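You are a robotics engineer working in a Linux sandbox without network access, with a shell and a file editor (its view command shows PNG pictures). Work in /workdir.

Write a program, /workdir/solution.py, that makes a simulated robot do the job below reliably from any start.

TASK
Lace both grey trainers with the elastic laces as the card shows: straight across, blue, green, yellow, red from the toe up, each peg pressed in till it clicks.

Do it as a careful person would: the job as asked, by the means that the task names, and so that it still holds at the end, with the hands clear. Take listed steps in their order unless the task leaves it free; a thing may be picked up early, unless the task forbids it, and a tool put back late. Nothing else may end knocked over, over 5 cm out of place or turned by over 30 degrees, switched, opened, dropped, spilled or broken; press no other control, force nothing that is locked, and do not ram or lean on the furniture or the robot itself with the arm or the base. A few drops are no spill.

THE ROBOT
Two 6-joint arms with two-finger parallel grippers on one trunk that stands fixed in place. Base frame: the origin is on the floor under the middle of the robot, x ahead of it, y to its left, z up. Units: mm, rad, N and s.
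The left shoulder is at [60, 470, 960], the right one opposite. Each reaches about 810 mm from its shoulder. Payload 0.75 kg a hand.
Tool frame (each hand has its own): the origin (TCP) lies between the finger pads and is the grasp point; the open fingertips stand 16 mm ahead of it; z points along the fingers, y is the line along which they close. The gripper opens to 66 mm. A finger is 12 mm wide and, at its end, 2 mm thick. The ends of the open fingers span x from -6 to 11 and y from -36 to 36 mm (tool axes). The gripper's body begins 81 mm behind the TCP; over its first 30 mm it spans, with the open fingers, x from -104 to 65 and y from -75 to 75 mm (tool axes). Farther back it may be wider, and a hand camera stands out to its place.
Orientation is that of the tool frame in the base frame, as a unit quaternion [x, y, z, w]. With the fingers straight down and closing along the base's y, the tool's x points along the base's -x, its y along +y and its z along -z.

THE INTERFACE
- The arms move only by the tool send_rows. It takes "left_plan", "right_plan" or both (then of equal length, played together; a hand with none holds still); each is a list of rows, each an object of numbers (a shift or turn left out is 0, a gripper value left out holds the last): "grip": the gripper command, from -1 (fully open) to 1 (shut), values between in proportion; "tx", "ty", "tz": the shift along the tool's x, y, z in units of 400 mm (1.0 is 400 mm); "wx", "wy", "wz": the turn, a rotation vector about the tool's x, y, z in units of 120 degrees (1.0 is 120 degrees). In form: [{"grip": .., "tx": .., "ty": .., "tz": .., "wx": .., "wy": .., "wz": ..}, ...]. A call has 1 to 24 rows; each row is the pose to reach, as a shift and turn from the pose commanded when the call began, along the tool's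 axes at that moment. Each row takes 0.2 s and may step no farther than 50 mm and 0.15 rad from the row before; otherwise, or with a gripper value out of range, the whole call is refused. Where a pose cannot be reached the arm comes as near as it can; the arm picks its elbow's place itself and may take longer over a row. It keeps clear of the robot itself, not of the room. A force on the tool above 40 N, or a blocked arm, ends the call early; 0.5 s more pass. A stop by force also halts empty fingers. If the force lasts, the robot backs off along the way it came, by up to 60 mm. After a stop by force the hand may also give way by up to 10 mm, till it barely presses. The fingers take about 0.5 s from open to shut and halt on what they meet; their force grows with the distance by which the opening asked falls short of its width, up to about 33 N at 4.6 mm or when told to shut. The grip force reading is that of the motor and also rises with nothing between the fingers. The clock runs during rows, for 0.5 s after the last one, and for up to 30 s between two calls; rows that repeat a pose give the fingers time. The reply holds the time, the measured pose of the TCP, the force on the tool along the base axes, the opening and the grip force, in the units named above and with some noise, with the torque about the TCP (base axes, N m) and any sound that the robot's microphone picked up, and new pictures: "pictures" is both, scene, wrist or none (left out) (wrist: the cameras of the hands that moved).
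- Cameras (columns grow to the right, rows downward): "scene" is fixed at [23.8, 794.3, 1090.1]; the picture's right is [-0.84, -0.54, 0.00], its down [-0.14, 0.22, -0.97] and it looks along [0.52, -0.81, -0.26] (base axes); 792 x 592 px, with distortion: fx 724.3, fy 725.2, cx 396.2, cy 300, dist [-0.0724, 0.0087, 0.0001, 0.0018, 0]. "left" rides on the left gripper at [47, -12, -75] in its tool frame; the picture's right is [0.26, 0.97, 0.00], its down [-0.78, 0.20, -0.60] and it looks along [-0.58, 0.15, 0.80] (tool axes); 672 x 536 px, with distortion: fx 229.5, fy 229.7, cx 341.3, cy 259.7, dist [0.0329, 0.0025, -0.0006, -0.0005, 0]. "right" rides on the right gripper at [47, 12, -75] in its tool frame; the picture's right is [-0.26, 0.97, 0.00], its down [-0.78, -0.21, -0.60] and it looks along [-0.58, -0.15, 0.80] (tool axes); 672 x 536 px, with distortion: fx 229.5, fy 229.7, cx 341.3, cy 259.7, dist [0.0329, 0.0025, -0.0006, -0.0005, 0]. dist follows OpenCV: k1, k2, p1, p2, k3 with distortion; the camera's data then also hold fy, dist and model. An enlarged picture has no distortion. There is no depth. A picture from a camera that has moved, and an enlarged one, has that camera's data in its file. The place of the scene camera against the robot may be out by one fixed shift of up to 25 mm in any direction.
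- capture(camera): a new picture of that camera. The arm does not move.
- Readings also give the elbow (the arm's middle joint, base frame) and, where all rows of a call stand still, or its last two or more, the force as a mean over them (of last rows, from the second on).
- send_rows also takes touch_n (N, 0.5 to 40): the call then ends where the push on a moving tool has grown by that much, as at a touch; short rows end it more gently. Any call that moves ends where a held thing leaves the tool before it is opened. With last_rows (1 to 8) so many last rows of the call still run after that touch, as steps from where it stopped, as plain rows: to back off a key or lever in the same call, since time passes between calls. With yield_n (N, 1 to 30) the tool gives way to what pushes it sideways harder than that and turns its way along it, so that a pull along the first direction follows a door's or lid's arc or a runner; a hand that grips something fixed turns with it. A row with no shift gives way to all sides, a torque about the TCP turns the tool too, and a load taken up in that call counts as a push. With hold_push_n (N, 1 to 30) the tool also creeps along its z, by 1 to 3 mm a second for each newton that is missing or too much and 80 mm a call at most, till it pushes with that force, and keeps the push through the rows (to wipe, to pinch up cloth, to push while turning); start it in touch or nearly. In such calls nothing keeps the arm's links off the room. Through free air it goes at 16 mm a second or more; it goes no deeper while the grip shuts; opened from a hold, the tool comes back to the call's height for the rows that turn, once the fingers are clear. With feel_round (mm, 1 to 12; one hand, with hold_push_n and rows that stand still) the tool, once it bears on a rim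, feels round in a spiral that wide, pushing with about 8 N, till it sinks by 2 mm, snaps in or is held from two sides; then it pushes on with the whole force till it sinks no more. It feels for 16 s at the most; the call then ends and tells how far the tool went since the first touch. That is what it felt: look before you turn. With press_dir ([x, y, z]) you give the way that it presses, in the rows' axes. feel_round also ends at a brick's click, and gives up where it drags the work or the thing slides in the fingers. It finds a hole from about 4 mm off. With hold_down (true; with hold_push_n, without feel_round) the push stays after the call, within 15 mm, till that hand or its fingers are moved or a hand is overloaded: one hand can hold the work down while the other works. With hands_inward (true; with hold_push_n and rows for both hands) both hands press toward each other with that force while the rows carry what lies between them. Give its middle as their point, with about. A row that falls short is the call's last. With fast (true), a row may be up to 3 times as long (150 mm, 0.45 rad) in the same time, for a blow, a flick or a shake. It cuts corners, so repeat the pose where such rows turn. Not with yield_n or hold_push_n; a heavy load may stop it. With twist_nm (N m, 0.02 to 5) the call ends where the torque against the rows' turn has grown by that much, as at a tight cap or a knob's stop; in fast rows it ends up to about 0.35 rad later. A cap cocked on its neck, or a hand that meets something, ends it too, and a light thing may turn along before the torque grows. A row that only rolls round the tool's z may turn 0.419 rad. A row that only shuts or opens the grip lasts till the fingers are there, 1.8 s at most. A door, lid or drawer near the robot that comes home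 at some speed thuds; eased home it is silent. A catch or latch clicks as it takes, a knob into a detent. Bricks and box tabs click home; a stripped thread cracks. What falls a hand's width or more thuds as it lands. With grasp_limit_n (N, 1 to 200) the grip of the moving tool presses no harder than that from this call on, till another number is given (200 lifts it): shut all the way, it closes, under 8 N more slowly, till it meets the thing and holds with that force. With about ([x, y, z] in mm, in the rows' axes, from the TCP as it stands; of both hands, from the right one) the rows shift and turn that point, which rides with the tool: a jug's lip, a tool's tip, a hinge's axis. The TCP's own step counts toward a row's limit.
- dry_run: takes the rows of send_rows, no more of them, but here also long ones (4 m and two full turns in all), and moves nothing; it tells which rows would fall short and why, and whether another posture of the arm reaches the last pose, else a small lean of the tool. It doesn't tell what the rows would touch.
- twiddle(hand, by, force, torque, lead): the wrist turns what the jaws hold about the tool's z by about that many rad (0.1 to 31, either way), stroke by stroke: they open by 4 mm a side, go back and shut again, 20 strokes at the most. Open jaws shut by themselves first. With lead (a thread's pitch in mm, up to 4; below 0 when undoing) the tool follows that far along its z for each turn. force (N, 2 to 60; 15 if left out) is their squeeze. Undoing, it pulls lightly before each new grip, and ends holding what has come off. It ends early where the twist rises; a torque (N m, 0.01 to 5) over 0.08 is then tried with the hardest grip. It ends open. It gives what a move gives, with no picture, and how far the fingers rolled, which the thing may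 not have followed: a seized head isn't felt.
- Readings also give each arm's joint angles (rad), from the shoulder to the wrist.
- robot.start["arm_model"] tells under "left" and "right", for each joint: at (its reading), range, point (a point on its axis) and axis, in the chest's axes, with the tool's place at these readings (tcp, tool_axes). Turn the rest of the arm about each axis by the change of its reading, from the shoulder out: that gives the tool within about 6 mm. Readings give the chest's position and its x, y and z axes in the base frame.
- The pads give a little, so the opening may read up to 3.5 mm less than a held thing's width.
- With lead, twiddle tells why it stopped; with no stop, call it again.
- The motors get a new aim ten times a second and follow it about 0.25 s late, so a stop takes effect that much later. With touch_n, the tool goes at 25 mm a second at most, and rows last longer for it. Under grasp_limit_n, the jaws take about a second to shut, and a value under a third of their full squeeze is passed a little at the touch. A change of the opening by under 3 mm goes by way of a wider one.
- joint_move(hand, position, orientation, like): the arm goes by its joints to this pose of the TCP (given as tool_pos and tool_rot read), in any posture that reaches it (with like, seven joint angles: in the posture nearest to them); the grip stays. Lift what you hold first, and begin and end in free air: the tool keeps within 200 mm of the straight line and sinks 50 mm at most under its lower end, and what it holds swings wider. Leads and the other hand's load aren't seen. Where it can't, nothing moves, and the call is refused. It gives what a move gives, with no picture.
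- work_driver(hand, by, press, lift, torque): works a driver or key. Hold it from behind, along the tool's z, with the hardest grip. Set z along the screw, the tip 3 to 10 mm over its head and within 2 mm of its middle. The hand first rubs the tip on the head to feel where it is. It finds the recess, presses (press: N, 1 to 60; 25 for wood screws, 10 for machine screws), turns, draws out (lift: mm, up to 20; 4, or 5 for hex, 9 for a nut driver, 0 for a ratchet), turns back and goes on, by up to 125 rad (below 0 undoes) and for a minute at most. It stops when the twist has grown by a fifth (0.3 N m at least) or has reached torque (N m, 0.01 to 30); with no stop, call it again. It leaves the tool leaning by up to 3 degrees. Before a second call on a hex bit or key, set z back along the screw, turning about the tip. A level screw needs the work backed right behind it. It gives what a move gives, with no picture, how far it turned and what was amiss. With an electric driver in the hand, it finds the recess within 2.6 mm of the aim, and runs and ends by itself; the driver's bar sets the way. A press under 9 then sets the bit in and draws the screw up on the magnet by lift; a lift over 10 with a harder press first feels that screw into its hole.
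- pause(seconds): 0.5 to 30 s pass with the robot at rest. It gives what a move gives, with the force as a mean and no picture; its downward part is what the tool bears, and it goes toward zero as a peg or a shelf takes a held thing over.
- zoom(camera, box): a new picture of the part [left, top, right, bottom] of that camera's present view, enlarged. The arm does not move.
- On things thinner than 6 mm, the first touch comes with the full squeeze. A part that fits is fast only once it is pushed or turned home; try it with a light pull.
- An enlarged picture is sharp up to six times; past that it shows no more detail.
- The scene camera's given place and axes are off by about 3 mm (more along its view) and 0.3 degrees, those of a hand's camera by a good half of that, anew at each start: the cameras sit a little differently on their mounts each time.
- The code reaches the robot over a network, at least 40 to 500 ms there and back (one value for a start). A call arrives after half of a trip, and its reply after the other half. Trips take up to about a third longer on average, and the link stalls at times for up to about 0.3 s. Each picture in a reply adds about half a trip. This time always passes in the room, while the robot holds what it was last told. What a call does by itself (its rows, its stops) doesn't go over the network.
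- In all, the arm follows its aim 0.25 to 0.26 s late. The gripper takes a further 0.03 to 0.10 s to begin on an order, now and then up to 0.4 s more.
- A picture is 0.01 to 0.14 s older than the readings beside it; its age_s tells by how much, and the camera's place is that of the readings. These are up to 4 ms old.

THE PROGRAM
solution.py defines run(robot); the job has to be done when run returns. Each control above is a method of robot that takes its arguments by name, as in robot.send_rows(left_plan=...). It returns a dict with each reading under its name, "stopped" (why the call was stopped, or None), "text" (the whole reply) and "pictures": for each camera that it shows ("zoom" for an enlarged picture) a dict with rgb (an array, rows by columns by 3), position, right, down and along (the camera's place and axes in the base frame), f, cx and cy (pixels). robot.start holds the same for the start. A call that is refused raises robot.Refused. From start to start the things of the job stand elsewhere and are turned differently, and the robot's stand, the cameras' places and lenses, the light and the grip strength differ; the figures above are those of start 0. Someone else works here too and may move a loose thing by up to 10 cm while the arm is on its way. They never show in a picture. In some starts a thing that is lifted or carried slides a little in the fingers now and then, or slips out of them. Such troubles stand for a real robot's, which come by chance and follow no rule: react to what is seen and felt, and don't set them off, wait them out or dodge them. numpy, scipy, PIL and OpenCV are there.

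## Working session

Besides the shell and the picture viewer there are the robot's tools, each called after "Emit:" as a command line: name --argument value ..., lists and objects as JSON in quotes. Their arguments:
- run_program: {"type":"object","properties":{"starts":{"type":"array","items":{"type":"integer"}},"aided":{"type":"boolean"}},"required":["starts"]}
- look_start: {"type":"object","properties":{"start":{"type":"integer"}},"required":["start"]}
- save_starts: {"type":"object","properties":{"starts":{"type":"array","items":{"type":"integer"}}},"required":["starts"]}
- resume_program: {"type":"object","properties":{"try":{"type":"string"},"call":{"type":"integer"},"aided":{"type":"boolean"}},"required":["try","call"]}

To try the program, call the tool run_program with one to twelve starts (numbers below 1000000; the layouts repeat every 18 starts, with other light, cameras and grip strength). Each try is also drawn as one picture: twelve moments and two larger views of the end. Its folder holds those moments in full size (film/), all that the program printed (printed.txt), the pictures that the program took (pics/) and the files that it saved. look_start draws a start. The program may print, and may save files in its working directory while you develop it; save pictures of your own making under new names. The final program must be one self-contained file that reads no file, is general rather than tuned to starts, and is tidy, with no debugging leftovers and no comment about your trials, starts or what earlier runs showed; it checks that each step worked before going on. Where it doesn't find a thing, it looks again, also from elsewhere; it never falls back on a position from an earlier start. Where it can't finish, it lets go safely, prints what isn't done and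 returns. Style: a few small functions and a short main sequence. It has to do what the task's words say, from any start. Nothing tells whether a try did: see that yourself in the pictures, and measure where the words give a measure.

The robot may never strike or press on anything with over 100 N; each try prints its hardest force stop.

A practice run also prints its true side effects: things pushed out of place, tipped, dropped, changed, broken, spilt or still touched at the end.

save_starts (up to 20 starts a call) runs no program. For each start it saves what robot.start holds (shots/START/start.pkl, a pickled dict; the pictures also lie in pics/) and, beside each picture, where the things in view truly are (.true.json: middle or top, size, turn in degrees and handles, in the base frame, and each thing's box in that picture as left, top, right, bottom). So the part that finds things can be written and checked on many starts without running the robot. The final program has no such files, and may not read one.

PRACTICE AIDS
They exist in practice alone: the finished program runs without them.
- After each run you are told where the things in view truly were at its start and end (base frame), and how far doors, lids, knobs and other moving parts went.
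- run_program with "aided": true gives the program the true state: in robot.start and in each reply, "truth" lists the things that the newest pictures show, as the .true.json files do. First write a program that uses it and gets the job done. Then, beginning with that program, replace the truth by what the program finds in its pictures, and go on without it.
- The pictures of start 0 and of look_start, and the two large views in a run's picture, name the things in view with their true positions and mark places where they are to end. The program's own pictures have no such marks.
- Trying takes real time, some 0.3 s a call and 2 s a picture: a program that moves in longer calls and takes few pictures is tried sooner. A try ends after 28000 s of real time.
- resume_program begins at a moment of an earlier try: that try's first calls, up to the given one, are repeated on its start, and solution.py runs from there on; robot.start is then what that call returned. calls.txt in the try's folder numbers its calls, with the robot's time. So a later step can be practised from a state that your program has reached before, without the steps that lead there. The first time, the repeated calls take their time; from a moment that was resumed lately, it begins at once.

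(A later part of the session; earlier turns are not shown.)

```bash
cd /workdir && cat src/c_shoe.py src/d_bench.py
```

```text
# A left shoe's eyelets, pair by pair from the toe, outer one first (x to the toe, y to the left), and their axes.
EYELET_HEIGHT = 78.6
EYELETS = np.array([[37.2, 25.6, -6.7], [37.2, -25.7, -6.8], [12.2, 27.5, -1.7], [12.4, -27.3, -1.8],
                    [-12.5, 28.6, 3.2], [-12.0, -28.55, 2.9], [-37.55, 29.75, 7.8], [-36.9, -29.9, 6.8]])
EYELET_AXES = unit([[.32, -.04, .95], [.32, .03, .95], [.22, .12, .97], [.21, -.14, .97],
                    [.26, .2, .945], [.22, -.25, .94], [.19, .36, .91], [.14, -.53, .84]])
HOLE = 2.25
# Cross-sections of a shoe from heel to toe: place, half width, and height against the middle of the eyelets.
SECTIONS = np.array([[-156, 0, 5], [-148, 24, 12], [-130, 36, 10], [-100, 42, 8], [-60, 44, 11], [-37, 45, 7.3], [37, 53, -7],
                     [60, 53, -14], [90, 47, -20], [108, 36, -27], [126, 0, -45]])


def fit_disc(grey, centre, shape):
    """The ellipse that bounds a dark disc in a lighter ring, or None."""
    radii = np.linspace(0.3, 1.7, 29)
    for _ in range(3):
        spokes = CIRCLE @ shape.T
        profile = sample(grey, centre + radii[:, None] * spokes[:, None])
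        dark, light = np.median(profile[:, :4]), np.median(profile[:, 19:27], axis=1)
        if np.percentile(light, 15) < 1.45 * dark:
            return None
        level = (dark + np.minimum(light, np.median(light))) / 2
        k, j = np.maximum((profile > level[:, None]).argmax(1), 1), np.arange(len(CIRCLE))
        r = radii[k - 1] + 0.05 * np.clip((level - profile[j, k - 1]) / (profile[j, k] - profile[j, k - 1] + 1e-6), 0, 1)
        centre, (a, b), t = cv2.fitEllipse((centre + r[:, None] * spokes).astype(np.float32))
        if not 0.5 < a <= b < 200:
            return None
        centre, shape = np.array(centre), about(UP, np.radians(t))[:2, :2] * [a / 2, b / 2]
    return (centre, shape) if r.std() < 0.05 + 0.25 / a else None


def dark_discs(rgb, radius):
    """The dark discs of about this radius (pixels): their middles and radii, and the ratio of blue to red round them."""
    colour = rgb.astype(np.float32)
    grey = cv2.GaussianBlur(colour.mean(2), (0, 0), 0.6) + 8
    found = []
    for level in np.geomspace(16, 150, 18):
        _, labels, stats, centres = cv2.connectedComponentsWithStats((grey < level).astype(np.uint8), connectivity=4)
        area = stats[:, 4]
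        for i in np.flatnonzero((area > 0.4 * radius ** 2) & (area < 9 * radius ** 2) & (area > 0.4 * stats[:, 2] * stats[:, 3])):
            x, y, w, h = stats[i, :4]
            if i == 0 or any(norm(centres[i] - c) < max(2, min(w, h) / 2) for c, _ in found):
                continue
            spread, axes = np.linalg.eigh(np.cov(np.argwhere(labels[y:y + h, x:x + w] == i)[:, ::-1].T, bias=True) + np.eye(2) / 12)
            if spread[0] > 0.06 * spread[1] and area[i] > 0.88 * 4 * np.pi * np.sqrt(spread.prod()):
                found += filter(None, [fit_disc(grey, centres[i], axes * 2 * np.sqrt(spread))])
    around = [np.median(sample(colour, c + 3.0 * CIRCLE @ shape.T), axis=0) for c, shape in found]
    return np.array([[*c, np.linalg.norm(shape, 2), b / (r + 1)] for (c, shape), (r, _, b) in zip(found, around)]).reshape(-1, 4)


def holes(view, X):
    """The pixels of the holes that a picture shows at about the height of a point, and which of them lie in something grey."""
    if 'holes' not in view.maps:
        discs = dark_discs(view.rgb, HOLE * view.scale(X))
        size = discs[:, 2] / HOLE / view.scale(view.at_height(discs[:, :2], X[2]))
        discs = discs[(size > 0.6) & (size < 1.7)]
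        blueness = discs[:, 3] * view.gains[2] / view.gains[0]
        view.maps['holes'] = discs[:, :2], blueness > max(0.7, 0.75 * np.percentile(np.r_[blueness, 0], 80))
    return view.maps['holes']


def heads(view, colour, X):
    """The pixels of the pegs' heads that a picture shows at about the distance of a point."""
    k = view.scale(X)
    fill = cv2.GaussianBlur(solid(view, colour, k), (0, 0), 3.5 * k)
    return np.argwhere((fill == cv2.dilate(fill, disc(5 * k))) & (fill > 0.52))[:8, ::-1].astype(float)


def flat(X):
    return X[..., :2] @ [1, 1j]


def pair_of(colour):
    """The numbers of a lace's outer and inner eyelet."""
    return 2 * COLOURS.index(colour) + np.arange(2)


class Shoe:
    def __init__(self, sign, p, R):
        self.sign, self.p, self.R, self.clicked = sign, np.array(p, float), R, np.zeros(8, bool)

    def eyelets(self):
        return self.p + (EYELETS * [1, self.sign, 1]) @ self.R.T

    def axes(self):
        return (EYELET_AXES * [1, self.sign, 1]) @ self.R.T

    def marks(self):
        """The empty eyelets, and the heads of the pegs in the others."""
        return self.eyelets() + HEAD * self.axes() * self.clicked[:, None]

    def seat(self, k):
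        """The pose of a peg that is home in an eyelet."""
        eyelets, axis = self.eyelets(), self.axes()[k]
        return Peg(eyelets[k] + HEAD * axis, -axis, across(eyelets[k ^ 1] - eyelets[k], axis))

    def holds(self, peg, k):
        """Whether a peg has its pin in an eyelet, clicked or not."""
        seat = self.seat(k)
        tip = (peg.centre + PIN_TIP * peg.axis * np.sign(peg.axis @ seat.axis) - seat.centre) @ seat.axes()
        return tip[2] > HEAD + 1.5 and norm(tip[:2]) < 3.5 + 0.2 * (tip[2] - HEAD) and norm(peg.centre - seat.centre) < 8

    def above(self, X, margin=0.0):
        """How far points are above the shoe and its laces, grown sideways by a margin."""
        along, aside, z = np.moveaxis((X - self.p) @ self.R, -1, 0)
        tongue = (np.abs(aside) + margin < 16) & (np.abs(along + 5) < 50)
        x, y = along - np.clip(along, -margin, margin), np.maximum(np.abs(aside) - margin, 0)
        half, top = (np.interp(x, SECTIONS[:, 0], SECTIONS[:, k]) for k in (1, 2))
        above = z + EYELET_HEIGHT + 12 * tongue - (top + EYELET_HEIGHT) * np.maximum(1 - ((y + 0.01) / (half + 0.001)) ** 6, 0) ** 0.2
        for k in np.flatnonzero(self.clicked):
            x, y, top = (EYELETS[k] + HEAD * EYELET_AXES[k]) * [1, self.sign, 1]
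            over_peg = np.hypot(along - x, aside - y) < 7.5 + margin
            over_cord = self.clicked[k ^ 1] & (margin > 2) & (np.abs(along - x) < 4 + margin) & (np.abs(aside) < abs(y))
            above = np.where(over_peg | over_cord, np.minimum(above, z - top - 5 - 2 * over_peg), above)
        return above

    def match(self, view, within):
        """The numbers and pixels of the marks that show near where they are expected."""
        marks, found = self.marks(), {}
        for k in np.flatnonzero(view.shows(marks, 4 * view.scale(self.p)) & ~(self.clicked & behind_fingers(view, marks))):
            if self.clicked[k]:
                peg, area = track_peg(view, COLOURS[k // 2], self.seat(k))
                near = view.pixels(peg.centre[None])[:int(area < 30)]
            else:
                near = holes(view, self.p)[0]
            near = near[norm(near - view.pixels(marks[k])) < within * view.scale(marks[k])]
            if len(near) == 1:
                found[k] = near[0]
        return np.array(list(found), int), np.reshape(list(found.values()), (-1, 2))

    def search(self, view):
        """All full patterns of marks in a picture: for each, its middle and its marks' numbers and pixels."""
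        (seen, grey), marks = holes(view, self.p), self.marks()
        seen = [heads(view, COLOURS[k // 2], marks[k]) if self.clicked[k] else seen[grey] for k in range(8)]
        P = [np.r_[flat(view.at_height(uv, mark[2])), 1e6] for uv, mark in zip(seen, marks)]
        M, guesses, patterns = flat(marks), [], []
        for k in (0, 2, 4, 6):
            outer, inner = grid(P[k], P[k + 1])
            ratio = (outer - inner) / (M[k] - M[k + 1])
            ok = (np.abs(np.abs(ratio) - 1) < 0.2) & (np.abs(np.angle(ratio)) < 1.2)
            guesses += [[np.abs(points - guess) for points, guess in zip(P, a + r * (M - M[k]))] for a, r in zip(outer[ok], ratio[ok])]
        for misses in sorted(guesses, key=lambda misses: sum(min(miss.min(), 7) for miss in misses)):
            ks = np.flatnonzero([miss.min() < 7 for miss in misses])
            middle = np.mean([P[k][misses[k].argmin()] - M[k] for k in ks]) + flat(self.p)
            if len(ks) >= (5 if self.clicked[ks].any() else 7) and all(abs(middle - other) > 60 for other, _, _ in patterns):
                patterns.append((middle, ks, np.array([seen[k][misses[k].argmin()] for k in ks])))
        return patterns

    def fit(self, sights, shift, spin, rough=False):
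        """Slide and turn the shoe on the table so that its marks lie where pictures show them; gives how many of them do."""
        model = self.marks() - self.p
        blur = np.concatenate([0.25 + 0.3 * self.clicked[ks] for _, ks, _ in sights])[:, None]

        def misses(x):
            marks = self.p + [*x[:2], 0] + model @ about(UP, x[2]).T
            return np.vstack([(view.pixels(marks[ks]) - seen) / view.scale(self.p) for view, ks, seen in sights])
        x = np.zeros(3)
        for loss in ('linear',) if rough else ('soft_l1', 'cauchy'):
            x = least_squares(lambda x: np.r_[(misses(x) / blur).ravel(), x / [shift, shift, spin]], x, x_scale=[1, 1, 0.01], loss=loss, f_scale=2.5).x
        good = (norm(misses(x)) < 1.5).sum()
        say('  shoe', [list(map(int, ks)) for _, ks, _ in sights], x[:2], np.degrees(x[2]).round(1), norm(misses(x)), level=2)  #dbg
        if rough or good >= 2:
            self.p, self.R = self.p + [*x[:2], 0], about(UP, x[2]) @ self.R
        return good

    def follow(self, views):
        """Keep up with small shifts of the shoe; gives how many marks bear its pose out."""
        return self.fit([(view, *self.match(view, 6)) for view in views], 3, 0.02)


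def bearing_to(a, b):
    return np.arctan2(b[1] - a[1], b[0] - a[0])


def view_pose(arm, X, distance, lean, side=0.0, roll=0.0):
    """Joint angles that put a point in plain view. The hand leans back to its shoulder, or so far to the side of it."""
    back = leaning(lean + np.arange(0.01, 0.7, 0.08), bearing_to(X, arm.shoulder) + arm.sign * side)
    R = frame(-back, -UP) @ about(UP, arm.sign * roll)
    q = arm.joints(X - apply(R, [15 - 0.12 * (distance - 100), 0, distance]), R)
    return next(iter(q[arm.room(q) > 0.1]), None)


def parked(arm):
    return arm.joints(np.array([340, arm.sign * 430, 1000.0]), frame(-leaning(0.3, np.pi), -X_AXIS))


def find_shoes(arms):
    """The left and the right shoe."""
    shoes = []
    for x, y in ((470, 80), (400, 80), (540, 80), (440, 170), (440, 0), (520, 170), (520, 0), (340, 80)):
        for arm in arms:
            X = np.array([x, arm.sign * y, TABLE + EYELET_HEIGHT])
            arm.swing(view_pose(arm, X, 200, 0.2, 0.3))
            view = arm.zoom(X, 140)
            arm.swing(parked(arm))
            for _, ks, seen in Shoe(1, X, np.eye(3)).search(view):
                shoe = Shoe(1, X, np.eye(3))
                shoe.fit([(view, ks, seen)], 300, 1, rough=True)
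                if all(norm(shoe.p - other.p) > 80 for other in shoes):
                    shoes.append(shoe)
            if len(shoes) == 2:
                shoes.sort(key=lambda shoe: -shoe.p[1])
                shoes[1].sign = -1
                return shoes
    raise Failed('the two shoes were not found')


def fit_arm(arm, shoe, sights):
    """Fit the joints' offsets, the camera's seat and the shoe's pose to pictures of the eyelets; gives each picture's miss (mm)."""
    def misses(x):
        arm.offsets, arm.mount, shoe.p, shoe.R = np.r_[0, x[:5]], x[5:11], x[11:14], turn(x[14:])
        return [(arm.place(view).pixels(shoe.eyelets()[ks]) - seen).ravel() / view.scale(shoe.p) for view, ks, seen in sights]

    def weighed(x):
        usual = np.r_[x[:11], x[13] - TABLE - EYELET_HEIGHT, x[14:16]] / [.006, .006, .04, .04, .04, 1.5, 1.5, 1.5, .003, .003, .003, 0.2, .01, .01]
        return np.r_[np.concatenate(misses(x)) / 0.15, usual]
    x = np.r_[arm.offsets[1:], arm.mount, shoe.p, turn_of(shoe.R)]
    left = misses(least_squares(weighed, x, x_scale='jac', loss='soft_l1', f_scale=2, max_nfev=15).x)
    arm.note(arm.reply)
    return np.array([np.sqrt(np.mean(miss ** 2)) for miss in left])


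def white_balance(shoe, views):
    """The gains for red, green and blue with which the cloth between the eyelets looks grey."""
    spots = np.linspace(shoe.eyelets()[:-2], shoe.eyelets()[2:], 9)[3:6].reshape(-1, 3)
    colours = np.vstack([sample(view.rgb, view.pixels(spots))[view.shows(spots) & ~behind_fingers(view, spots)] for view in views]) + 1.0
    return np.median(colours[:, 1:2] / colours, axis=0)


def calibrate(bench):
    """Look at the eyelets from many sides, to learn where the hand truly is and how its camera tints the light."""
    arm, shoe, sights = bench.arm, bench.shoe, []
    arm.open_to(66)
    for lean, side, roll, distance in ((.35, 0, 0, 120), (.4, -.6, 0, 90), (.45, -.3, -1.5, 100), (.6, -.5, np.pi, 100), (.4, -.9, np.pi, 60),
                                       (.5, .8, 0, 110), (.45, .3, 1.5, 70), (.75, .6, np.pi, 70), (.5, 1.0, np.pi, 110), (.7, -.5, np.pi, 60)):
        q = view_pose(arm, shoe.p, distance, lean, side, roll)
        if q is None or bench.crowding(*arm.pose(q), 66, 5) + arm.near_stand(*arm.pose(q)) > 0:
            continue
        bench.travel(q)
        view = arm.zoom(shoe.p, 65)
        found = [pattern[1:] for pattern in shoe.search(view) if abs(pattern[0] - flat(shoe.p)) < 70]
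        ks, seen = found[0] if found else shoe.match(view, 5 if len(sights) >= 4 else 0)
        if len(ks) >= 4:
            sights.append((view, ks, seen))
            misses = fit_arm(arm, shoe, sights)
            arm.gains = white_balance(shoe, [view for view, _, _ in sights])
    while len(sights) >= 5 and misses.max() > 0.45:
        sights.pop(misses.argmax())
        misses = fit_arm(arm, shoe, sights)
    say('calibrated', arm.side, len(sights), misses.max().round(2), shoe.p)  #dbg
    if len(sights) < 5:
        raise Failed('the eyelets were not seen well enough')


BOARD = np.array([75.0, 55.0, 12.0])
BOARD_HOLES = np.array([x + y for x in (-54, -18, 18, 54) for y in (31j, -31j)])
OPENING = 21.0


def hand_points(width):
    """Points on the outside of the hand at an opening, in the tool's axes."""
    back, edge, face, finger = grid([0, 2.5, 5, 8, 12, 17, 24, 33, 45, 58], [-1, 0, 1], [0, 1], [-1, 1])
    fingers = np.c_[TIP[0] + edge * (5 + 0.36 * back), finger * (width / 2 + face * (2 + 0.27 * back)), TIP[2] - back]
    body = [grid([-22, 22], [-width / 2 - 32, width / 2 + 32], [-46]), grid([-30, 0, 30], [-75, -38, 0, 38, 75], [-81]),
            grid([48, 66], [-22, 22], [-70]), grid([-104, -70], [-24, 24], [-100]), grid([-100], [-24, 24], [-135]),
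            grid([-45, 45], [-45, 45], [-150, -215])]
    return np.vstack([fingers] + [np.transpose(part) for part in body])


class Bench:
    """An arm at work on a shoe, and what it knows of the room round them."""

    def __init__(self, arm, shoe, other):
        self.arm, self.shoe, self.other, self.middle = arm, shoe, other, (shoe.p + other.p) / 2
        self.shoes, self.board, self.board_score, self.loose, self.clutter, self.views = (shoe, other), None, 0, {}, [], []
        self.calibration, self.focus, self.held, self.taken_at, self.tried = None, shoe.p, None, None, []

    def beside_shoe(self, x, y):
        return np.stack(np.broadcast_arrays(self.middle[0] + x, self.middle[1] + self.arm.sign * (y + 82), TABLE), -1)

    def on_board(self, X, margin=0.0):
        if self.board is None:
            return np.zeros(X.shape[:-1], bool)
        return np.max(np.abs((X - self.board[0]) @ self.board[1])[..., :2] - BOARD[:2], axis=-1) < margin

    def floor(self, X, margin=-6.0):
        return TABLE + BOARD[2] * self.on_board(X, margin)

    def above(self, X, margin=0.0):
        """How far points are above the table, the board and the shoes."""
        return np.min([X[..., 2] - self.floor(X, margin + 2)] + [shoe.above(X, margin) for shoe in self.shoes], axis=0)

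    def unknown(self, X):
        """How high things may stand: the card behind the toes and other work to the sides, beyond the lace in hand."""
        ahead, aside = np.abs(X - self.middle)[..., 1], np.abs(self.focus - self.middle)[1]
        card = np.clip(2.6 * (X[..., 0] - max(self.middle[0] + 150, self.focus[0] + 25)), 0, 215)
        return np.maximum(card, np.clip(1.3 * (ahead - max(385, aside + 25)), 0, 170))

    def crowding(self, p, R, width=OPENING, margin=0.0):
        """By how much the hand at these poses comes too near to something (mm)."""
        points = hand_points(width)
        need = margin + 0.07 * (TIP[2] - points[:, 2])
        X = p[..., None, :] + points @ inverse(R)
        return np.maximum(need - np.minimum(self.above(X, need), X[..., 2] - TABLE - self.unknown(X)), 0).max(-1)

    def travel(self, goal):
        """Go to a posture by a way that is high enough, also for a lace that hangs from the hand."""
        arm, hanging = self.arm, 0 if self.held is None else 88
        for height in TABLE + np.array([0, 70, 110, 140, 170, 200, 235, 270]):
            first, last = arm.raised(arm.q, height), arm.raised(goal, height)
            p, R = arm.pose(np.linspace(first, last, 25))
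            if (self.crowding(p, R, arm.width, 18) + arm.near_stand(p, R)).max() == 0 and self.above(p + R @ TIP, 25).min() > hanging:
                break
        for q, fast in ((first, False), (last, not hanging), (goal, False)):
            if np.abs(q - arm.q).max() > 0.02 or q is goal and last is not goal:
                arm.swing(q, fast)

    def views_of(self, X, distance, radius, count):
        """Pictures of a point from different sides, none of them from behind a shoe."""
        arm, views = self.arm, []
        lean, side, roll = grid(np.arange(0.02, 0.9, 0.12), np.arange(-2.0, 2.1, 0.4) + np.random.uniform(-0.2, 0.2), [-0.8, 0, 0.8])
        R = frame(-leaning(lean, bearing_to(X, arm.shoulder) + side), leaning(np.pi / 2, bearing_to(X, arm.shoulder) + roll))
        p = X - R @ [15 - 0.12 * (distance - 100) + 45 * (self.held is not None), 0, distance]
        q, eyes = arm.joints(p, R), p + R @ arm.eye[0]
        rays = unit(eyes - X)
        blocked = (self.above(X + np.arange(25, 130, 10)[:, None, None] * rays) < 6).any(0)
        cost = 100 * (arm.room(q) < 0.1) + 30 * arm.near_stand(p, R) + 10 * self.crowding(p, R, 66, 18) + 10 * blocked + 2 * angle(rays, UP) + np.random.uniform(0, 0.4, len(q))
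        for _ in range(count):
            i = np.argmin(cost + 0.3 * np.abs(q - arm.q).max(1))
            if cost[i] >= 100:
                raise Failed('a place cannot be looked at')
            self.travel(q[i])
            views.append(arm.zoom(X, radius))
            cost = cost + 25 * np.maximum(0.6 - angle(rays, rays[i]), 0)
        return views

    def find_shoe(self, sure=True):
        """Look for the shoe where it was, and then round about."""
        shoe = self.shoe
        for x, y, radius in ((0, 0, 90), (0, 0, 150), (50, 60, 130), (-60, 60, 130), (-60, -50, 130), (50, -50, 130)):
            view = self.views_of(shoe.p + [x, self.arm.sign * y, 0], 1.2 * radius + 30, radius, 1)[0]
            found = [pattern for pattern in shoe.search(view) if abs(pattern[0] - flat(self.other.p)) > 60 and abs(pattern[0] - flat(shoe.p)) < 140]
            if found:
                shoe.fit([(view, *found[0][1:])], 300, 1, rough=True)
                if not sure or shoe.follow([view] if radius < 100 else self.views_of(shoe.p, 130, 75, 2)) >= 4:
                    return
        raise Failed('the shoe was not found')

    def find_board(self, view):
        """The board beside the shoe is known by its four pairs of holes, and by its like shade from end to end. The best sight counts."""
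        X = self.beside_shoe(0, 160) + BOARD[2] * UP
        P = flat(view.at_height(holes(view, X)[0], X[2]))
        a, b, row = grid(P, P, BOARD_HOLES[::2].real)
        way, strips = (a - b) / 62.5j, np.transpose(grid([-64, 0, 64], np.arange(-40, 41, 10), [0]))
        ok = (np.abs(np.abs(way) - 1) < 0.14) & (np.abs(np.angle(way)) < 0.6)
        for pair, way, row in zip((a + b)[ok] / 2, way[ok] / np.abs(way[ok]), row[ok]):
            middle = pair - row * way
            p, R = np.array([middle.real, middle.imag, X[2]]), about(UP, np.angle(way))
            shades = np.median(np.log(sample(view.rgb, view.pixels(p + strips @ R.T)).mean(1) + 10).reshape(3, -1), axis=1)
            score = (np.abs((middle + way * BOARD_HOLES)[:, None] - P).min(1) < 5.5).sum() - min(np.ptp(shades), 0.9)
            if score > self.board_score:
                self.board, self.board_score = (p, R), score
        say('board', round(self.board_score, 2), self.board and self.board[0] - self.shoe.p, level=2)  #dbg

    def landed(self, view, uv):
        """Where the rays of these pixels come to the height of a lace that lies on something."""
        X = view.p + np.arange(60, 700, 2.0)[:, None, None] * view.rays(uv)
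        return X[(self.above(X) < 6).argmax(0), np.arange(len(uv))]

    def sightings(self, view, colour):
        """Patches of a colour that may be a loose lace, the likeliest first, each as a few points."""
        mask = cv2.morphologyEx((tint(view, colour) > 0.3).astype(np.uint8), cv2.MORPH_CLOSE, np.ones((9, 9)))
        _, labels, stats, _ = cv2.connectedComponentsWithStats(mask)
        found = []
        for i in np.flatnonzero(stats[1:, 4] > 25)[:40] + 1:
            uv = np.argwhere(labels == i)[:, ::-1]
            X = self.landed(view, uv[::len(uv) // 40 + 1])
            middle, length = (X.min(0) + X.max(0)) / 2, norm(X[:, None] - X).max()
            area, (ahead, aside, _) = len(uv) / view.scale(middle) ** 2, middle - self.shoe.p
            if 60 < area < 1100 and -270 < ahead < 235 and -200 < self.arm.sign * aside < 680 and not (norm(middle - self.other.p) < 70):
                found.append((abs(length - LACES[colour][0] - 12), X))
        return [X for _, X in sorted(found, key=lambda f: f[0])]

    def doubt(self, X, colour):
        """0 where this side's laces mostly lie, 1 far out among other things, 2 where the other shoe's lace may still lie."""
        y = X[:, 1].mean()
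        if self.arm.sign * (y - self.shoe.p[1]) < -60 and not self.other.clicked[pair_of(colour)].any():
            return 2
        return int(abs(y - self.middle[1]) > 385)

    def overlook(self, X, radius, count=1):
        """Pictures from high above a point, or none where it can't be reached."""
        self.focus = self.shoe.p
        self.arm.open_to(66)
        with suppress(Failed):
            return self.views_of(X, 230, radius, count)
        return []

    def survey(self):
        """Look over the table, part by part; yields the pictures."""
        for x, y in ((-10, 160), (-20, 300), (-130, 170), (120, 170), (-30, 75), (130, 320), (-120, 320), (0, 0), (-40, -85), (150, -40), (-170, -40),
                     (-80, 450), (80, 450), (-80, 570), (80, 570)):
            yield from self.overlook(self.beside_shoe(x, y), 170)

    def pegs_in(self, views, colour, X):
        """The pegs of a colour that lie round a point, the best fits first; the heads of other laces there are noted too."""
        heights = TABLE, TABLE + (115 if min(norm(X - shoe.p) for shoe in self.shoes) < 170 else 60)
        places = {each: head_places(views, each, X, 64, heights) for each in LACES}
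        centres = [fit_peg(views, colour, centre, self.floor(centre))[0].centre for centre in places[colour]]
        fits = sorted((fit_peg(views, colour, centre, self.floor(centre)) for centre in centres), key=lambda fit: fit[1])
        pegs = []
        for peg, area in fits:
            if area < 45 and all(norm(peg.centre - other.centre) > 8 for other in pegs):
                pegs.append(peg)
        others = [centre for centre in sum(places.values(), []) if self.above(centre) > 0 and all(norm(centre - peg.centre) > 8 for peg in pegs)]
        self.views, self.clutter = views, others + [peg.centre for peg in pegs]
        say(' see', colour, [describe(self, peg) for peg in pegs], len(self.clutter))  #dbg
        KEEP[-1]['pegs'] = KEEP[-2]['pegs'] = [(peg.centre, peg.axis, peg.cord) for peg in pegs]  #dbg
        return pegs

    def inspect(self, colour, X):
        """The pegs of a colour round a point, as seen from close by."""
        self.focus = X
        self.arm.open_to(66)
        views = self.views_of(X, 105, 62, 2)
        if norm(X - self.shoe.p) < 70 and self.shoe.follow(views) < 3:
            self.find_shoe()
        return self.pegs_in(views, colour, X)

    def places(self, colour):
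        """Where to look for a lace: in its eyelets once it is begun; else where it was last seen, then all over the table."""
        if self.shoe.clicked[pair_of(colour)].any():
            for _ in range(2):
                yield self.shoe.marks()[pair_of(colour)]
            return
        self.look_round()
        if colour in self.loose:
            yield self.loose.pop(colour)
        doubtful = []
        for view in self.survey():
            for X in self.sightings(view, colour)[:3]:
                if not self.doubt(X, colour):
                    yield X
                elif all(norm(X.mean(0) - other.mean(0)) > 25 for other in doubtful):
                    doubtful.append(X)
        for X in sorted(doubtful, key=lambda X: self.doubt(X, colour)):
            views = self.overlook(X.mean(0), 75, 2)
            pegs = views and self.pegs_in(views, colour, X.mean(0))
            if pegs:
                yield np.array([peg.centre for peg in pegs])

    def find_lace(self, colour):
        """The pegs of this side's lace of a colour."""
        for X in self.places(colour):
            with suppress(Failed):
                pegs = self.inspect(colour, (X.min(0) + X.max(0)) / 2)
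                if len(pegs) == 1:
                    pegs = max(self.inspect(colour, pegs[0].centre + 25 * pegs[0].cord * [1, 1, 0]), pegs, key=len)
                if pegs:
                    self.loose[colour] = np.linspace(pegs[0].centre, pegs[:2][-1].centre, 8)
                    return pegs[:2]
        raise Failed('the lace was not found')

    def look_round(self, wanted=()):
        """Note where the board and the laces lie now; look on till the board and the wanted laces have been seen."""
        self.board_score, seen = 5, {}
        for count, view in enumerate(self.survey()):
            self.find_board(view)
            for colour in LACES:
                for X in self.sightings(view, colour)[:1]:
                    if not self.doubt(X, colour) and abs(norm(X[:, None] - X).max() - LACES[colour][0] - 12) < 18:
                        seen.setdefault(colour, X)
            if set(wanted) <= set(seen) and self.board_score > 6 or count == 5:
                break
        self.loose.update(seen)
        say('survey', count, {c: (X.mean(0) - self.shoe.p)[:2].round() for c, X in seen.items()}, level=2)  #dbg

    def get_ready(self):
        """Calibrate the arm on the shoe, which is sought anew if that fails."""
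        try:
            calibrate(self)
        except Failed:
            self.arm.offsets, self.arm.mount = np.zeros((2, 6))
            self.shoe.p, self.shoe.R = np.r_[self.shoe.p[:2], TABLE + EYELET_HEIGHT], frame(UP, self.shoe.R[:, 0])
            self.find_shoe(sure=False)
            raise
        self.calibration = self.arm.offsets, self.arm.mount

    def take_over(self):
        """Use the calibration that was made on this shoe."""
        self.arm.offsets, self.arm.mount = self.calibration
        self.arm.note(self.arm.reply)

    def withdraw(self):
        """Take the arm out of the other one's way."""
        self.focus = self.shoe.p
        if np.abs(self.arm.q - parked(self.arm)).max() > 0.1:
            retry(lambda: self.travel(parked(self.arm)))
```

```bash
cd /workdir && cat src/e_plan.py src/f_act.py src/g_main.py
```

```text
LIFT = 12.0


def strain(arm, p, R):
    """A cost for poses near or past the limits of the reach."""
    room = arm.room(arm.joints(p, R))
    return np.where(room < 0, 1000, 8 * np.maximum(0.15 - room, 0) + 3 * arm.near_stand(p, R))


def pose_cost(bench, p, R, width=OPENING):
    cost = strain(bench.arm, p, R)
    cost[cost < 100] += 1.5 * bench.crowding(p[cost < 100], R[cost < 100], width)
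    return cost


def gripping(peg, roll, slant, flip):
    """Tool poses that pinch a peg's head: roll round its axis from the cord, slant from its axis, and the camera's side."""
    axes = peg.axes() @ about(UP, roll) @ about(Y_AXIS, slant)
    R = axes @ about(UP, np.pi * flip)
    return peg.centre + 2.2 * R[..., 2] - 0.8 * peg.axis * np.asarray(slant < 1.7)[..., None] - R @ TIP, R


def usable(bench, peg, p, R, cost):
    """The cheapest of some grips for a peg: their poses, the peg's poses in the hand, and their costs."""
    cost = cost + pose_cost(bench, p, R)
    cost[cost < 12] += pose_cost(bench, (p - 28 * R[..., 2])[cost < 12], R[cost < 12])
    fingers = p[:, None] + hand_points(OPENING)[:84] @ inverse(R)
    for centre in bench.clutter:
        cost += 2 * np.maximum(7.5 - norm(fingers - centre).min(1), 0)
    for centre, before in bench.tried:
        cost += 3 * (norm(centre - peg.centre) < 8) * np.maximum(1 - norm(turn_of(before.T @ R)), 0)
    keep = np.argsort(cost)[:min((cost < 12).sum(), 200)]
    return p[keep], R[keep], peg.seen_from(p, R)[keep], cost[keep]


def head_grips(bench, peg):
    """Grips on a peg's head. A finger that comes down on the cord rolls the peg."""
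    roll, slant, flip = grid(np.radians(np.arange(-180, 180, 10)), np.radians(np.arange(5, 180, 10)), [0, 1])
    rolled = np.where(np.abs(roll) < 2.5, roll - np.clip(roll, -1.05, 1.05), 0)
    cost = np.interp(np.degrees(np.abs(roll)), [0, 50, 90, 110, 140, 160, 180], [0, 0, 1.2, 6, 6, 0.5, 0.3])
    return usable(bench, Peg(peg.centre, peg.axis, about(peg.axis, rolled) @ peg.cord), *gripping(peg, roll, slant, flip), cost)


def cord_grips(bench, colour, peg):
    """Grips on the cord near a peg."""
    piece = cord_piece(bench.views, colour, peg)
    piece.centre[2] -= np.clip(bench.above(piece.centre) - 4, -3, 2.5)
    roll, slant, flip = grid(np.radians(np.arange(-50, 51, 10)), np.radians(np.arange(30, 151, 10)), [0, 1])
    return usable(bench, peg, *gripping(piece, np.pi + roll, slant, flip), 2 * roll ** 2)


def by_cord(held):
    return norm(held.centre - TIP) > 12


def carrying(held, goal):
    """The tool pose that brings a held peg to a goal."""
    R = goal.axes() @ inverse(held.axes())
    return goal.centre - apply(R, held.centre), R


def goal_costs(bench, held, goals, costs, width):
    """For each held peg, the whole cost of bringing it to each of some goals."""
    p, R = carrying(held[:, None], goals)
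    costs = np.broadcast_to(costs, p.shape[:2]) + strain(bench.arm, p + 25 * UP, R)
    total = np.full(costs.shape, 1000.0)
    total[costs < 50] = costs[costs < 50] + pose_cost(bench, p[costs < 50], R[costs < 50], width)
    return total


def seatings(bench, held, k):
    """Poses in which a peg may be pressed into an eyelet, and their costs for each held peg. A free end is kept off the laces nearer the toe."""
    seat = bench.shoe.seat(k)
    spin, tilt = grid(np.radians(np.arange(-60, 61, 10)), [0, 1, 2, 3, 4])
    tilts = 0.1 * np.array([[0, 0, 0], [1, 0, 0], [-1, 0, 0], [0, 1, 0], [0, -1, 0]])[tilt] @ seat.axes().T
    R = turn(tilts) @ about(seat.axis, spin)
    goals = Peg(seat.centre + HEAD * (seat.axis - R @ seat.axis), R @ seat.axis, R @ seat.cord)
    usual = 0.5 if bench.shoe.clicked[k ^ 1] else np.where((goals.cord - seat.cord) @ bench.shoe.R[:, 0] > 0, 0.3, 0.6)
    slant, viewed = np.degrees([angle(held.axis, UP), angle(held.axis, held.centre - bench.arm.eye[0])])
    awkward = (1.5 * (held.axis[:, 0] > 0.3) + np.interp(slant, [58, 66, 75, 85, 95, 115, 125], [0, 0.3, 2, 4, 7, 14, 100])
               + np.interp(viewed, [10, 20, 28, 72, 85, 100, 112], [4, 1, 0, 0, 2, 2, 0]))
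    return goals, goal_costs(bench, held, goals, awkward[:, None] + (spin / usual) ** 2 + 2.5 * (tilt > 0), 15)


def table_lies(bench, colour, k):
    """Poses in which a peg may be laid down beside the shoe so that it is easy to grip for lacing, and their costs."""
    x, y, bearing, hand = grid([-150, -110, -45, -10, 25, 100], [120, 150, 180, 210, 250], np.radians(np.arange(0, 360, 30)), [-1, 1])
    axis, cord = leaning(np.pi / 2, bearing), leaning(np.pi / 2, bearing + hand * np.pi / 2)
    middle = bench.beside_shoe(x, y)
    reach = middle[:, None] + np.array([-42, 0, 42, 0, 0])[:, None] * cord[:, None] + np.array([0, 0, 0, -20, 20])[:, None] * axis[:, None]
    on = bench.on_board(reach, -4).all(1)
    lies = Peg(middle - 30 * cord + (HEAD + 1.5 + BOARD[2] * on[:, None]) * UP, axis, cord)
    others = np.vstack([bench.shoe.p] + [X for other, X in bench.loose.items() if other != colour])
    cost = 20 * (~on & bench.on_board(reach, 8).any(1)) + np.maximum(30 - cKDTree(others[:, :2]).query(reach[..., :2])[0].min(1), 0) / 2
    side = bench.arm.sign * (1 if k % 2 else -1)
    wanted = hand == -side
    taken = Peg(lies.centre + 60 * cord * ~wanted[:, None], axis, np.where(wanted[:, None], cord, -cord))
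    p, R = gripping(taken, np.pi / 2 * side, np.radians(50), 0)
    cost = cost + 1.0 * ~wanted + 2 * pose_cost(bench, p, R) + 2 * strain(bench.arm, p - 50 * R[..., 2], R) + norm(middle - bench.beside_shoe(-20, 150)) / 200
    keep = np.concatenate([np.flatnonzero(kind)[np.argsort(cost[kind])[:45]] for kind in (wanted, ~wanted)])
    return lies[keep], cost[keep]


def flap_lies(bench, k):
    """Poses in which a peg may be laid down on the shoe next to its eyelet, best with the pin toward the heel, and their costs."""
    seat = bench.shoe.seat(k)
    pitch, spin, roll = grid(np.radians(np.arange(10, 121, 15)), [-0.6, -0.3, 0, 0.3, 0.6], [-0.8, -0.4, 0, 0.4, 0.8])
    R = about(UP, spin) @ about(bench.shoe.R[:, 1], pitch) @ about(seat.axis, roll)
    centre = seat.centre + np.outer(np.interp(pitch, [0, 1.0, 1.6], [10, 4, 2.5]), UP) + 2 * seat.cord
    return Peg(centre, R @ seat.axis, R @ seat.cord), (np.abs(pitch - 1.1) + np.abs(spin) + 0.6 * np.abs(roll)) * 3


def layings(bench, held, colour, k):
    """Poses in which a peg may be laid down for a better grip, and their costs for each held peg; these vary more with each grip."""
    goals, costs = flap_lies(bench, k) if bench.shoe.clicked[k ^ 1] else table_lies(bench, colour, k)
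    return goals, goal_costs(bench, held, goals, costs + np.random.uniform(0, len(bench.tried), len(costs)), OPENING)


def straight(arm, start, held, goal):
    """Whether the hand can carry a peg straight from a pose to just above a goal."""
    p, R = carrying(held, goal)
    return arm.smooth(arm.line(start, (p + LIFT * UP, R), 5))


def best_goal(bench, goals, costs, limit, near=True):
    """The cheapest goal for the peg in the hand; near, it is one that the hand can go straight to, and with little turning."""
    arm = bench.arm
    turning = norm(turn_of(carrying(bench.held, goals)[1] @ arm.R.T))
    for i in np.argsort(costs[0] + 1.5 * near * turning):
        if costs[0, i] < limit and (not near or straight(arm, (arm.p, arm.R), bench.held, goals[i])):
            return goals[i]
    say('  no goal', costs.min().round(1), limit, arm.q)  #dbg
    raise Failed('the peg sits too badly in the hand')


def choose(bench, colour, pegs, k):
    """Which peg to take and by which pose, how it will sit in the hand, and whether it can go straight to its eyelet."""
    heads, plans = [(peg, *head_grips(bench, peg)) for peg in pegs], []
    for direct, handicap, options in ((True, 0, heads), (False, 5, heads), (False, 11, ((peg, *cord_grips(bench, colour, peg)) for peg in pegs))):
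        if plans and min(plan[0] for plan in plans) < handicap:
            break
        for peg, p, R, held, cost in options:
            if not len(cost):
                continue
            goals, further = seatings(bench, held, k) if direct else layings(bench, held, colour, k)
            total = 2 * cost + further.min(1) + handicap
            for i in np.argsort(total)[:40]:
                if not bench.shoe.clicked[k ^ 1] or straight(bench.arm, (p[i] + LIFT * UP, R[i]), held[i], goals[further[i].argmin()]):
                    plans.append((total[i], peg, (p[i], R[i]), held[i], direct))
                    say('  plan', handicap, cost[i].round(1), further[i].min().round(1), describe_grip(bench, peg, R[i]), level=2)  #dbg
                    break
    if not plans or min(plan[0] for plan in plans) > 50:
        raise NoGrip('no grip on the lace can be reached')
    return min(plans, key=lambda plan: plan[0])[1:]


ATTEMPTS, TIME_LIMIT = 14, 6000


def pick(bench, colour, peg, p, R, held):
    """Pinch a peg's head or its cord, after a last look at it, and lift it a little."""
    arm = bench.arm
    back = max(b for b in (25, 32, 40) if b == 25 or arm.room(arm.joints(p - b * R[:, 2], R)) > 0)
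    arm.open_to(OPENING)
    bench.travel(arm.joints(p - back * R[:, 2], R))
    seen, area = track_peg(arm.zoom(peg.centre, 22), colour, peg)
    say('  track', seen.centre - peg.centre, round(area), level=2)  #dbg
    if area > 45 or norm(seen.centre - peg.centre) > 6:
        raise Failed('the lace has moved')
    p = p + seen.centre - peg.centre
    arm.go(p - 12 * R[:, 2], R, 10, 1.0, R[:, 2])
    arm.go(p, R, 3, 1.5)
    miss = arm.miss(p, R) @ R
    if abs(miss[1]) > 3 or norm(miss) > 6:
        say('  at', miss)  #dbg
        raise Failed('something is in the way of a finger')
    arm.open_to(0)
    say('  at', miss, arm.count, 'width', arm.width, level=2)  #dbg
    if not (1 < arm.width < 5 if by_cord(held) else 8.5 < arm.width < 13):
        raise Failed('the grip missed the peg')
    bench.held, bench.taken_at = Peg(held.centre - miss * [1, 0, 1], held.axis, held.cord), (p, R)
    arm.go(p + LIFT * UP, R, 5)


def check_hold(bench, colour):
    """See how the peg sits in the hand; gives the picture."""
    arm, held = bench.arm, bench.held
    view = arm.zoom(arm.p + arm.R @ (held.centre + [4, 0, 8]), 36)
    bench.held, area = held_peg(view, colour, held)
    say('  held', bench.held.centre, 'was', held.centre[::2], np.degrees([np.arctan2(-h.axis[0], h.axis[2]) for h in (bench.held, held)] + [angle(bench.held.cord, held.cord)]).round(), round(area), arm.width, versus(arm, colour, bench.held.moved(arm.p, arm.R)), level=2)  #dbg
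    KEEP[-1]['held'] = bench.held.centre, bench.held.axis, bench.held.cord  #dbg
    if arm.width < 8.5 or area > 40:
        bench.held = held
        raise Failed('the peg has slipped')
    return view


def trail(goal, colour):
    """The way to a goal on which a lace's hanging end is set down first, where its cord is to point: shifts from the goal."""
    way = np.array([[0.76, 1.0], [0.61, 0.58], [0.4, 0.25], [0.16, 0.05], [0, 0]]) * LACES[colour][0]
    return way @ [unit(goal.cord * [1, 1, 0]), UP]


def hover(bench, goal, shift):
    """The posture that holds the peg so far from a goal, or as near to that as the reach allows."""
    p, R = carrying(bench.held, goal)
    return bench.arm.raised(bench.arm.joints(p + shift - 0.1 * UP, R), p[2] + shift[2])


def seating(bench, k, near=True):
    """The pose in which to press the held peg in; the more grips have been tried, the worse a one will do."""
    return best_goal(bench, *seatings(bench, bench.held[None], k), 8 + 2 * len(bench.tried), near)


def trail_in(bench, colour, goal, way):
    """Carry a hanging lace to a goal along its trail, and note where it will lie."""
    bench.travel(hover(bench, goal, way[0] + 8 * UP))
    bench.loose[colour] = np.linspace(goal.centre, goal.centre + 60 * unit(way[0] * [1, 1, 0]), 8)
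    for shift in way[1:]:
        bench.arm.swing(hover(bench, goal, shift), False)


def to_camera(bench, goal):
    """The way across a held peg's axis toward the hand's camera, with the peg at a goal."""
    return across(carrying(bench.held, goal)[1] @ (bench.arm.eye[0] - bench.held.centre), goal.axis)


def press(arm, p, R, up):
    """Come down a line toward a pose and push along it, harder step by step; gives whether something clicked."""
    clicks, height, trim = arm.clicks, 11, np.zeros(3)
    arm.go(p + height * up, R, 3, 0.6, up)
    trace = [(arm.miss(p, R) @ frame(up, R[:, 2])).round(1).tolist(), arm.count]  #dbg
    for force, goal in ((0, 6), (0, 3.5), (2, 0), (5, 0), (8, 0), (11, 0), (14, 0), (16, 0)):
        goal = goal or height - 2
        arm.follow(arm.joints(p + trim + (goal + np.array([[1.5], [0]])) * up, R), -force * up)
        height = arm.miss(p, R) @ up
        drift = arm.miss(p, R) - height * up
        trace.append((arm.miss(p, R) @ frame(up, R[:, 2])).round(1).tolist())  #dbg
        LOG.append((len(KEEP), arm.side, force, arm.q, arm.backward(*arm.aim), arm.reply[arm.side + '_contact_force'], up, arm.reply.get('truth')))  #dbg
        if arm.clicks > clicks or norm(drift) > 4 or height < -4 or force >= 8 and height > 7.2:
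            break
        trim = -0.5 * drift
    felt = np.array(arm.reply[arm.side + '_contact_force']) @ frame(up, R[:, 2]) // 1  #dbg
    arm.follow([arm.q] * 2)
    say('  press', force, str(trace).replace(',', ''), felt, arm.clicks > clicks)  #dbg
    return arm.clicks > clicks


def press_in(bench, colour, k):
    """Bring the held peg home in an eyelet. A pin that has gone in without a click is left there, as it may lift the shoe."""
    arm, shoe = bench.arm, bench.shoe
    if not shoe.clicked[k ^ 1]:
        bench.find_shoe()
        check_hold(bench, colour)
        trail_in(bench, colour, seating(bench, k, False), trail(shoe.seat(k), colour) + 15 * UP)
    for aside in (0.3, 1.3, -1.0, 2.2):
        goal = seating(bench, k)
        p, R = carrying(bench.held, goal)
        arm.go(p + LIFT * UP - 7 * to_camera(bench, goal), R, 6, 2.0)
        shoe.follow([check_hold(bench, colour)])
        goal = seating(bench, k)
        say('  seat', k, np.degrees([np.arcsin((goal.cord - shoe.seat(k).cord) @ shoe.R[:, 0]), angle(goal.axis, shoe.seat(k).axis)]).round(), aside, level=2)  #dbg
        p, R = carrying(bench.held, goal)
        if press(arm, p + aside * to_camera(bench, goal), R, -goal.axis):
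            shoe.clicked[k], bench.held = True, None
            return
        check_hold(bench, colour)
        say('  stall', bench.held.moved(arm.p, arm.R).nudged(np.zeros(6)).seen_from(shoe.seat(k).centre, shoe.seat(k).axes()).centre, level=2)  #dbg
        if shoe.holds(bench.held.moved(arm.p, arm.R), k):
            bench.held = None
            raise Failed('the peg stands in the eyelet without a click')
        arm.go(p - LIFT * goal.axis, R, 4)
    raise Failed('the peg did not find the eyelet')


def tamp(bench, peg, k):
    """Push on a peg that stands in an eyelet, with the tips of the shut fingers."""
    arm, seat = bench.arm, bench.shoe.seat(k)
    slant, bearing, flip = grid(np.arange(0, 1.1, 0.12), np.arange(0, 6.2, 0.2), [0, 1])
    R = seat.axes() @ about(UP, bearing) @ about(X_AXIS, slant) @ about(UP, np.pi * flip)
    aside = peg.centre - seat.centre
    p = seat.centre + aside - (HEAD + aside @ seat.axis) * seat.axis - R @ TIP
    cost = pose_cost(bench, p, R, 0) + strain(arm, p - 30 * seat.axis, R) + 3 * slant + 0.3 * np.abs(arm.joints(p, R) - arm.q).max(1) + np.random.uniform(0, 0.5, len(p))
    if cost.min() > 20:
        raise Failed('the peg cannot be pushed')
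    p, R = p[cost.argmin()], R[cost.argmin()]
    say(' tamp', k, cost.min().round(1), np.degrees(slant[cost.argmin()]).round(), aside @ seat.axes())  #dbg
    arm.open_to(0)
    bench.travel(arm.joints(p - 30 * seat.axis, R))
    try:
        bench.shoe.clicked[k] = press(arm, p, R, -seat.axis)
    finally:
        arm.swing(arm.raised(arm.q, arm.p[2] + 50), False)


def lay_down(bench, colour, k):
    """Put the held peg down where it can be gripped better, or else where it was taken from."""
    arm, begun, goal = bench.arm, bench.shoe.clicked[k ^ 1], bench.held.moved(bench.taken_at[0] + 3 * UP, bench.taken_at[1])
    with suppress(Failed):
        goal = best_goal(bench, *layings(bench, bench.held[None], colour, k), 30, begun)
    say(' lay', describe(bench, goal))  #dbg
    p, R = carrying(bench.held, goal)
    if begun or norm(p - arm.p) < 20 and norm(turn_of(R @ arm.R.T)) < 0.1:
        arm.go(p + LIFT * UP, R, 6)
    else:
        trail_in(bench, colour, goal, trail(goal, colour) + 8 * UP)
    arm.go(p, R, 3)


def let_go(bench, colour, k):
    """Lay down what is still held, open the fingers and draw back. A peg that may be in the eyelet is not pulled at."""
    arm = bench.arm
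    with suppress(Failed):
        if bench.held is None or norm(arm.p + arm.R @ bench.held.centre - bench.shoe.seat(k).centre) < 7:
            pass
        elif arm.width > 1:
            lay_down(bench, colour, k)
        else:
            bench.loose[colour] = np.array([[*arm.p[:2], TABLE + 6 + min(arm.p[2] - TABLE - bench.above(arm.p), 80)]])
    bench.held = None
    if arm.width < OPENING + 2:
        arm.open_to(OPENING - 2)
        with suppress(Failed):
            arm.swing(arm.raised(arm.q, arm.p[2] + 30), False)


def note_home(shoe, colour, pegs, tamped):
    """Bring up to date which pegs of a lace are home: they have clicked or have been tamped, and are seen there. Gives the others."""
    free = list(pegs)
    for k in pair_of(colour):
        seat = shoe.seat(k)
        peg = min(pegs, key=lambda peg: norm(peg.centre - seat.centre))
        off = norm(peg.centre - seat.centre)
        if off < 8: say('  seated', k, shoe.clicked[k], peg.seen_from(seat.centre, seat.axes()).centre, np.degrees(angle(peg.axis, seat.axis)).round(), level=2)  #dbg
        if off < (7.0 if shoe.clicked[k] else 2.0 * (k in tamped)):
            shoe.clicked[k] = True
            free.remove(peg)
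        elif len(pegs) == 2:
            shoe.clicked[k] = False
    return free


def take(bench, colour, pegs, k):
    """Take a peg, and press it into an eyelet or else lay it down so that it can be next time."""
    peg, (p, R), held, direct = choose(bench, colour, pegs, k)
    say(' take', k, 'cord' if by_cord(held) else direct, describe_grip(bench, peg, R), bench.arm.side)  #dbg
    bench.tried.append((peg.centre, R))
    try:
        pick(bench, colour, peg, p, R, held)
        if direct:
            press_in(bench, colour, k)
            bench.tried = []
        elif not by_cord(held):
            check_hold(bench, colour)
    except Failed as trouble:  #dbg
        say(' FAILED', trouble); trouble.said = True; raise  #dbg
    finally:
        let_go(bench, colour, k)


def lace(team, colour):
    """Bring both pegs of a lace home; gives whether they are seen there. An arm alone begins at the inner eyelet; a helper takes that one last."""
    pair, tamped, finishers = pair_of(colour), [], team[::-1]
    clicked = team[0].shoe.clicked
    for bench in team:
        bench.tried = []
    for attempt in range(ATTEMPTS):
        bench = finishers[0] if clicked[pair].sum() == 1 else team[0]
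        if bench.arm.reply['time_s'] > TIME_LIMIT and not clicked[pair].all():
            break
        for other in team:
            if other is not bench:
                other.withdraw()
        bench.take_over()
        try:
            free = note_home(bench.shoe, colour, bench.find_lace(colour), tamped)
            if clicked[pair].all():
                return True
            todo = [k for k in (pair if len(team) > 1 else pair[::-1]) if not clicked[k]]
            standing = [(peg, k) for peg in free for k in todo if bench.shoe.holds(peg, k) and tamped.count(k) < 4]
            if standing:
                tamped.append(standing[0][1])
                tamp(bench, *standing[0])
            elif bench is team[0] or len(todo) == 1:
                take(bench, colour, free, todo[attempt // 6 % len(todo)])
        except Failed as trouble:
            if not hasattr(trouble, 'said'): say(' FAILED', trouble)  #dbg
            if bench is finishers[0] and clicked[pair].any() and (isinstance(trouble, NoGrip) or len(bench.tried) > 3):
                finishers.reverse()
    return False


def with_helper(own, other):
    """The benches for a shoe: that of its own arm, and one for the other arm if that is as near to the inner eyelets."""
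    inner = own.shoe.eyelets()[1::2].mean(0)
    if norm(inner - other.arm.shoulder) > norm(inner - own.arm.shoulder) + 20:
        return [own]
    helper = Bench(other.arm, copy(own.shoe), other.shoe)
    with suppress(Failed):
        retry(helper.get_ready, 2)
        OUT['helper'] = dict(offsets=helper.arm.offsets, mount=helper.arm.mount, p=helper.shoe.p, R=helper.shoe.R, eye=helper.arm.eye)  #dbg
    helper.withdraw()
    return [own, helper] if helper.calibration else [own]


def prepare(robot):
    """Find the shoes, calibrate each arm on its shoe and look over its side of the table; gives the benches for each shoe."""
    arms = [Arm(robot, side) for side in ('left', 'right')]
    for arm in arms:
        retry(lambda: arm.swing(parked(arm)))
    shoes = retry(lambda: find_shoes(arms))
    left, right = Bench(arms[0], *shoes), Bench(arms[1], *shoes[::-1])
    for bench in left, right:
        retry(bench.get_ready)
        OUT[bench.arm.side] = dict(offsets=bench.arm.offsets, mount=bench.arm.mount, p=bench.shoe.p, R=bench.shoe.R, eye=bench.arm.eye)  #dbg
        bench.look_round(LACES)
        bench.withdraw()
    return {'left': with_helper(left, right), 'right': with_helper(right, left)}


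def run(robot):
    """Lace both shoes from the toe up, then go over all the laces once more."""
    done = {(side, colour): False for colour in COLOURS for side in ('left', 'right')}
    try:
        teams = prepare(robot)
        for side, colour in 2 * list(done):
            done[side, colour] = lace(teams[side], colour)
            say('LACE', side, colour, int(done[side, colour]))  #dbg
            for bench in teams[side]:
                bench.withdraw()
    except Failed as trouble:
        print('Stopped:', trouble)
    for side, colour in done:
        if not done[side, colour]:
            print('Not done: the %s lace of the %s shoe' % (colour, side))
```

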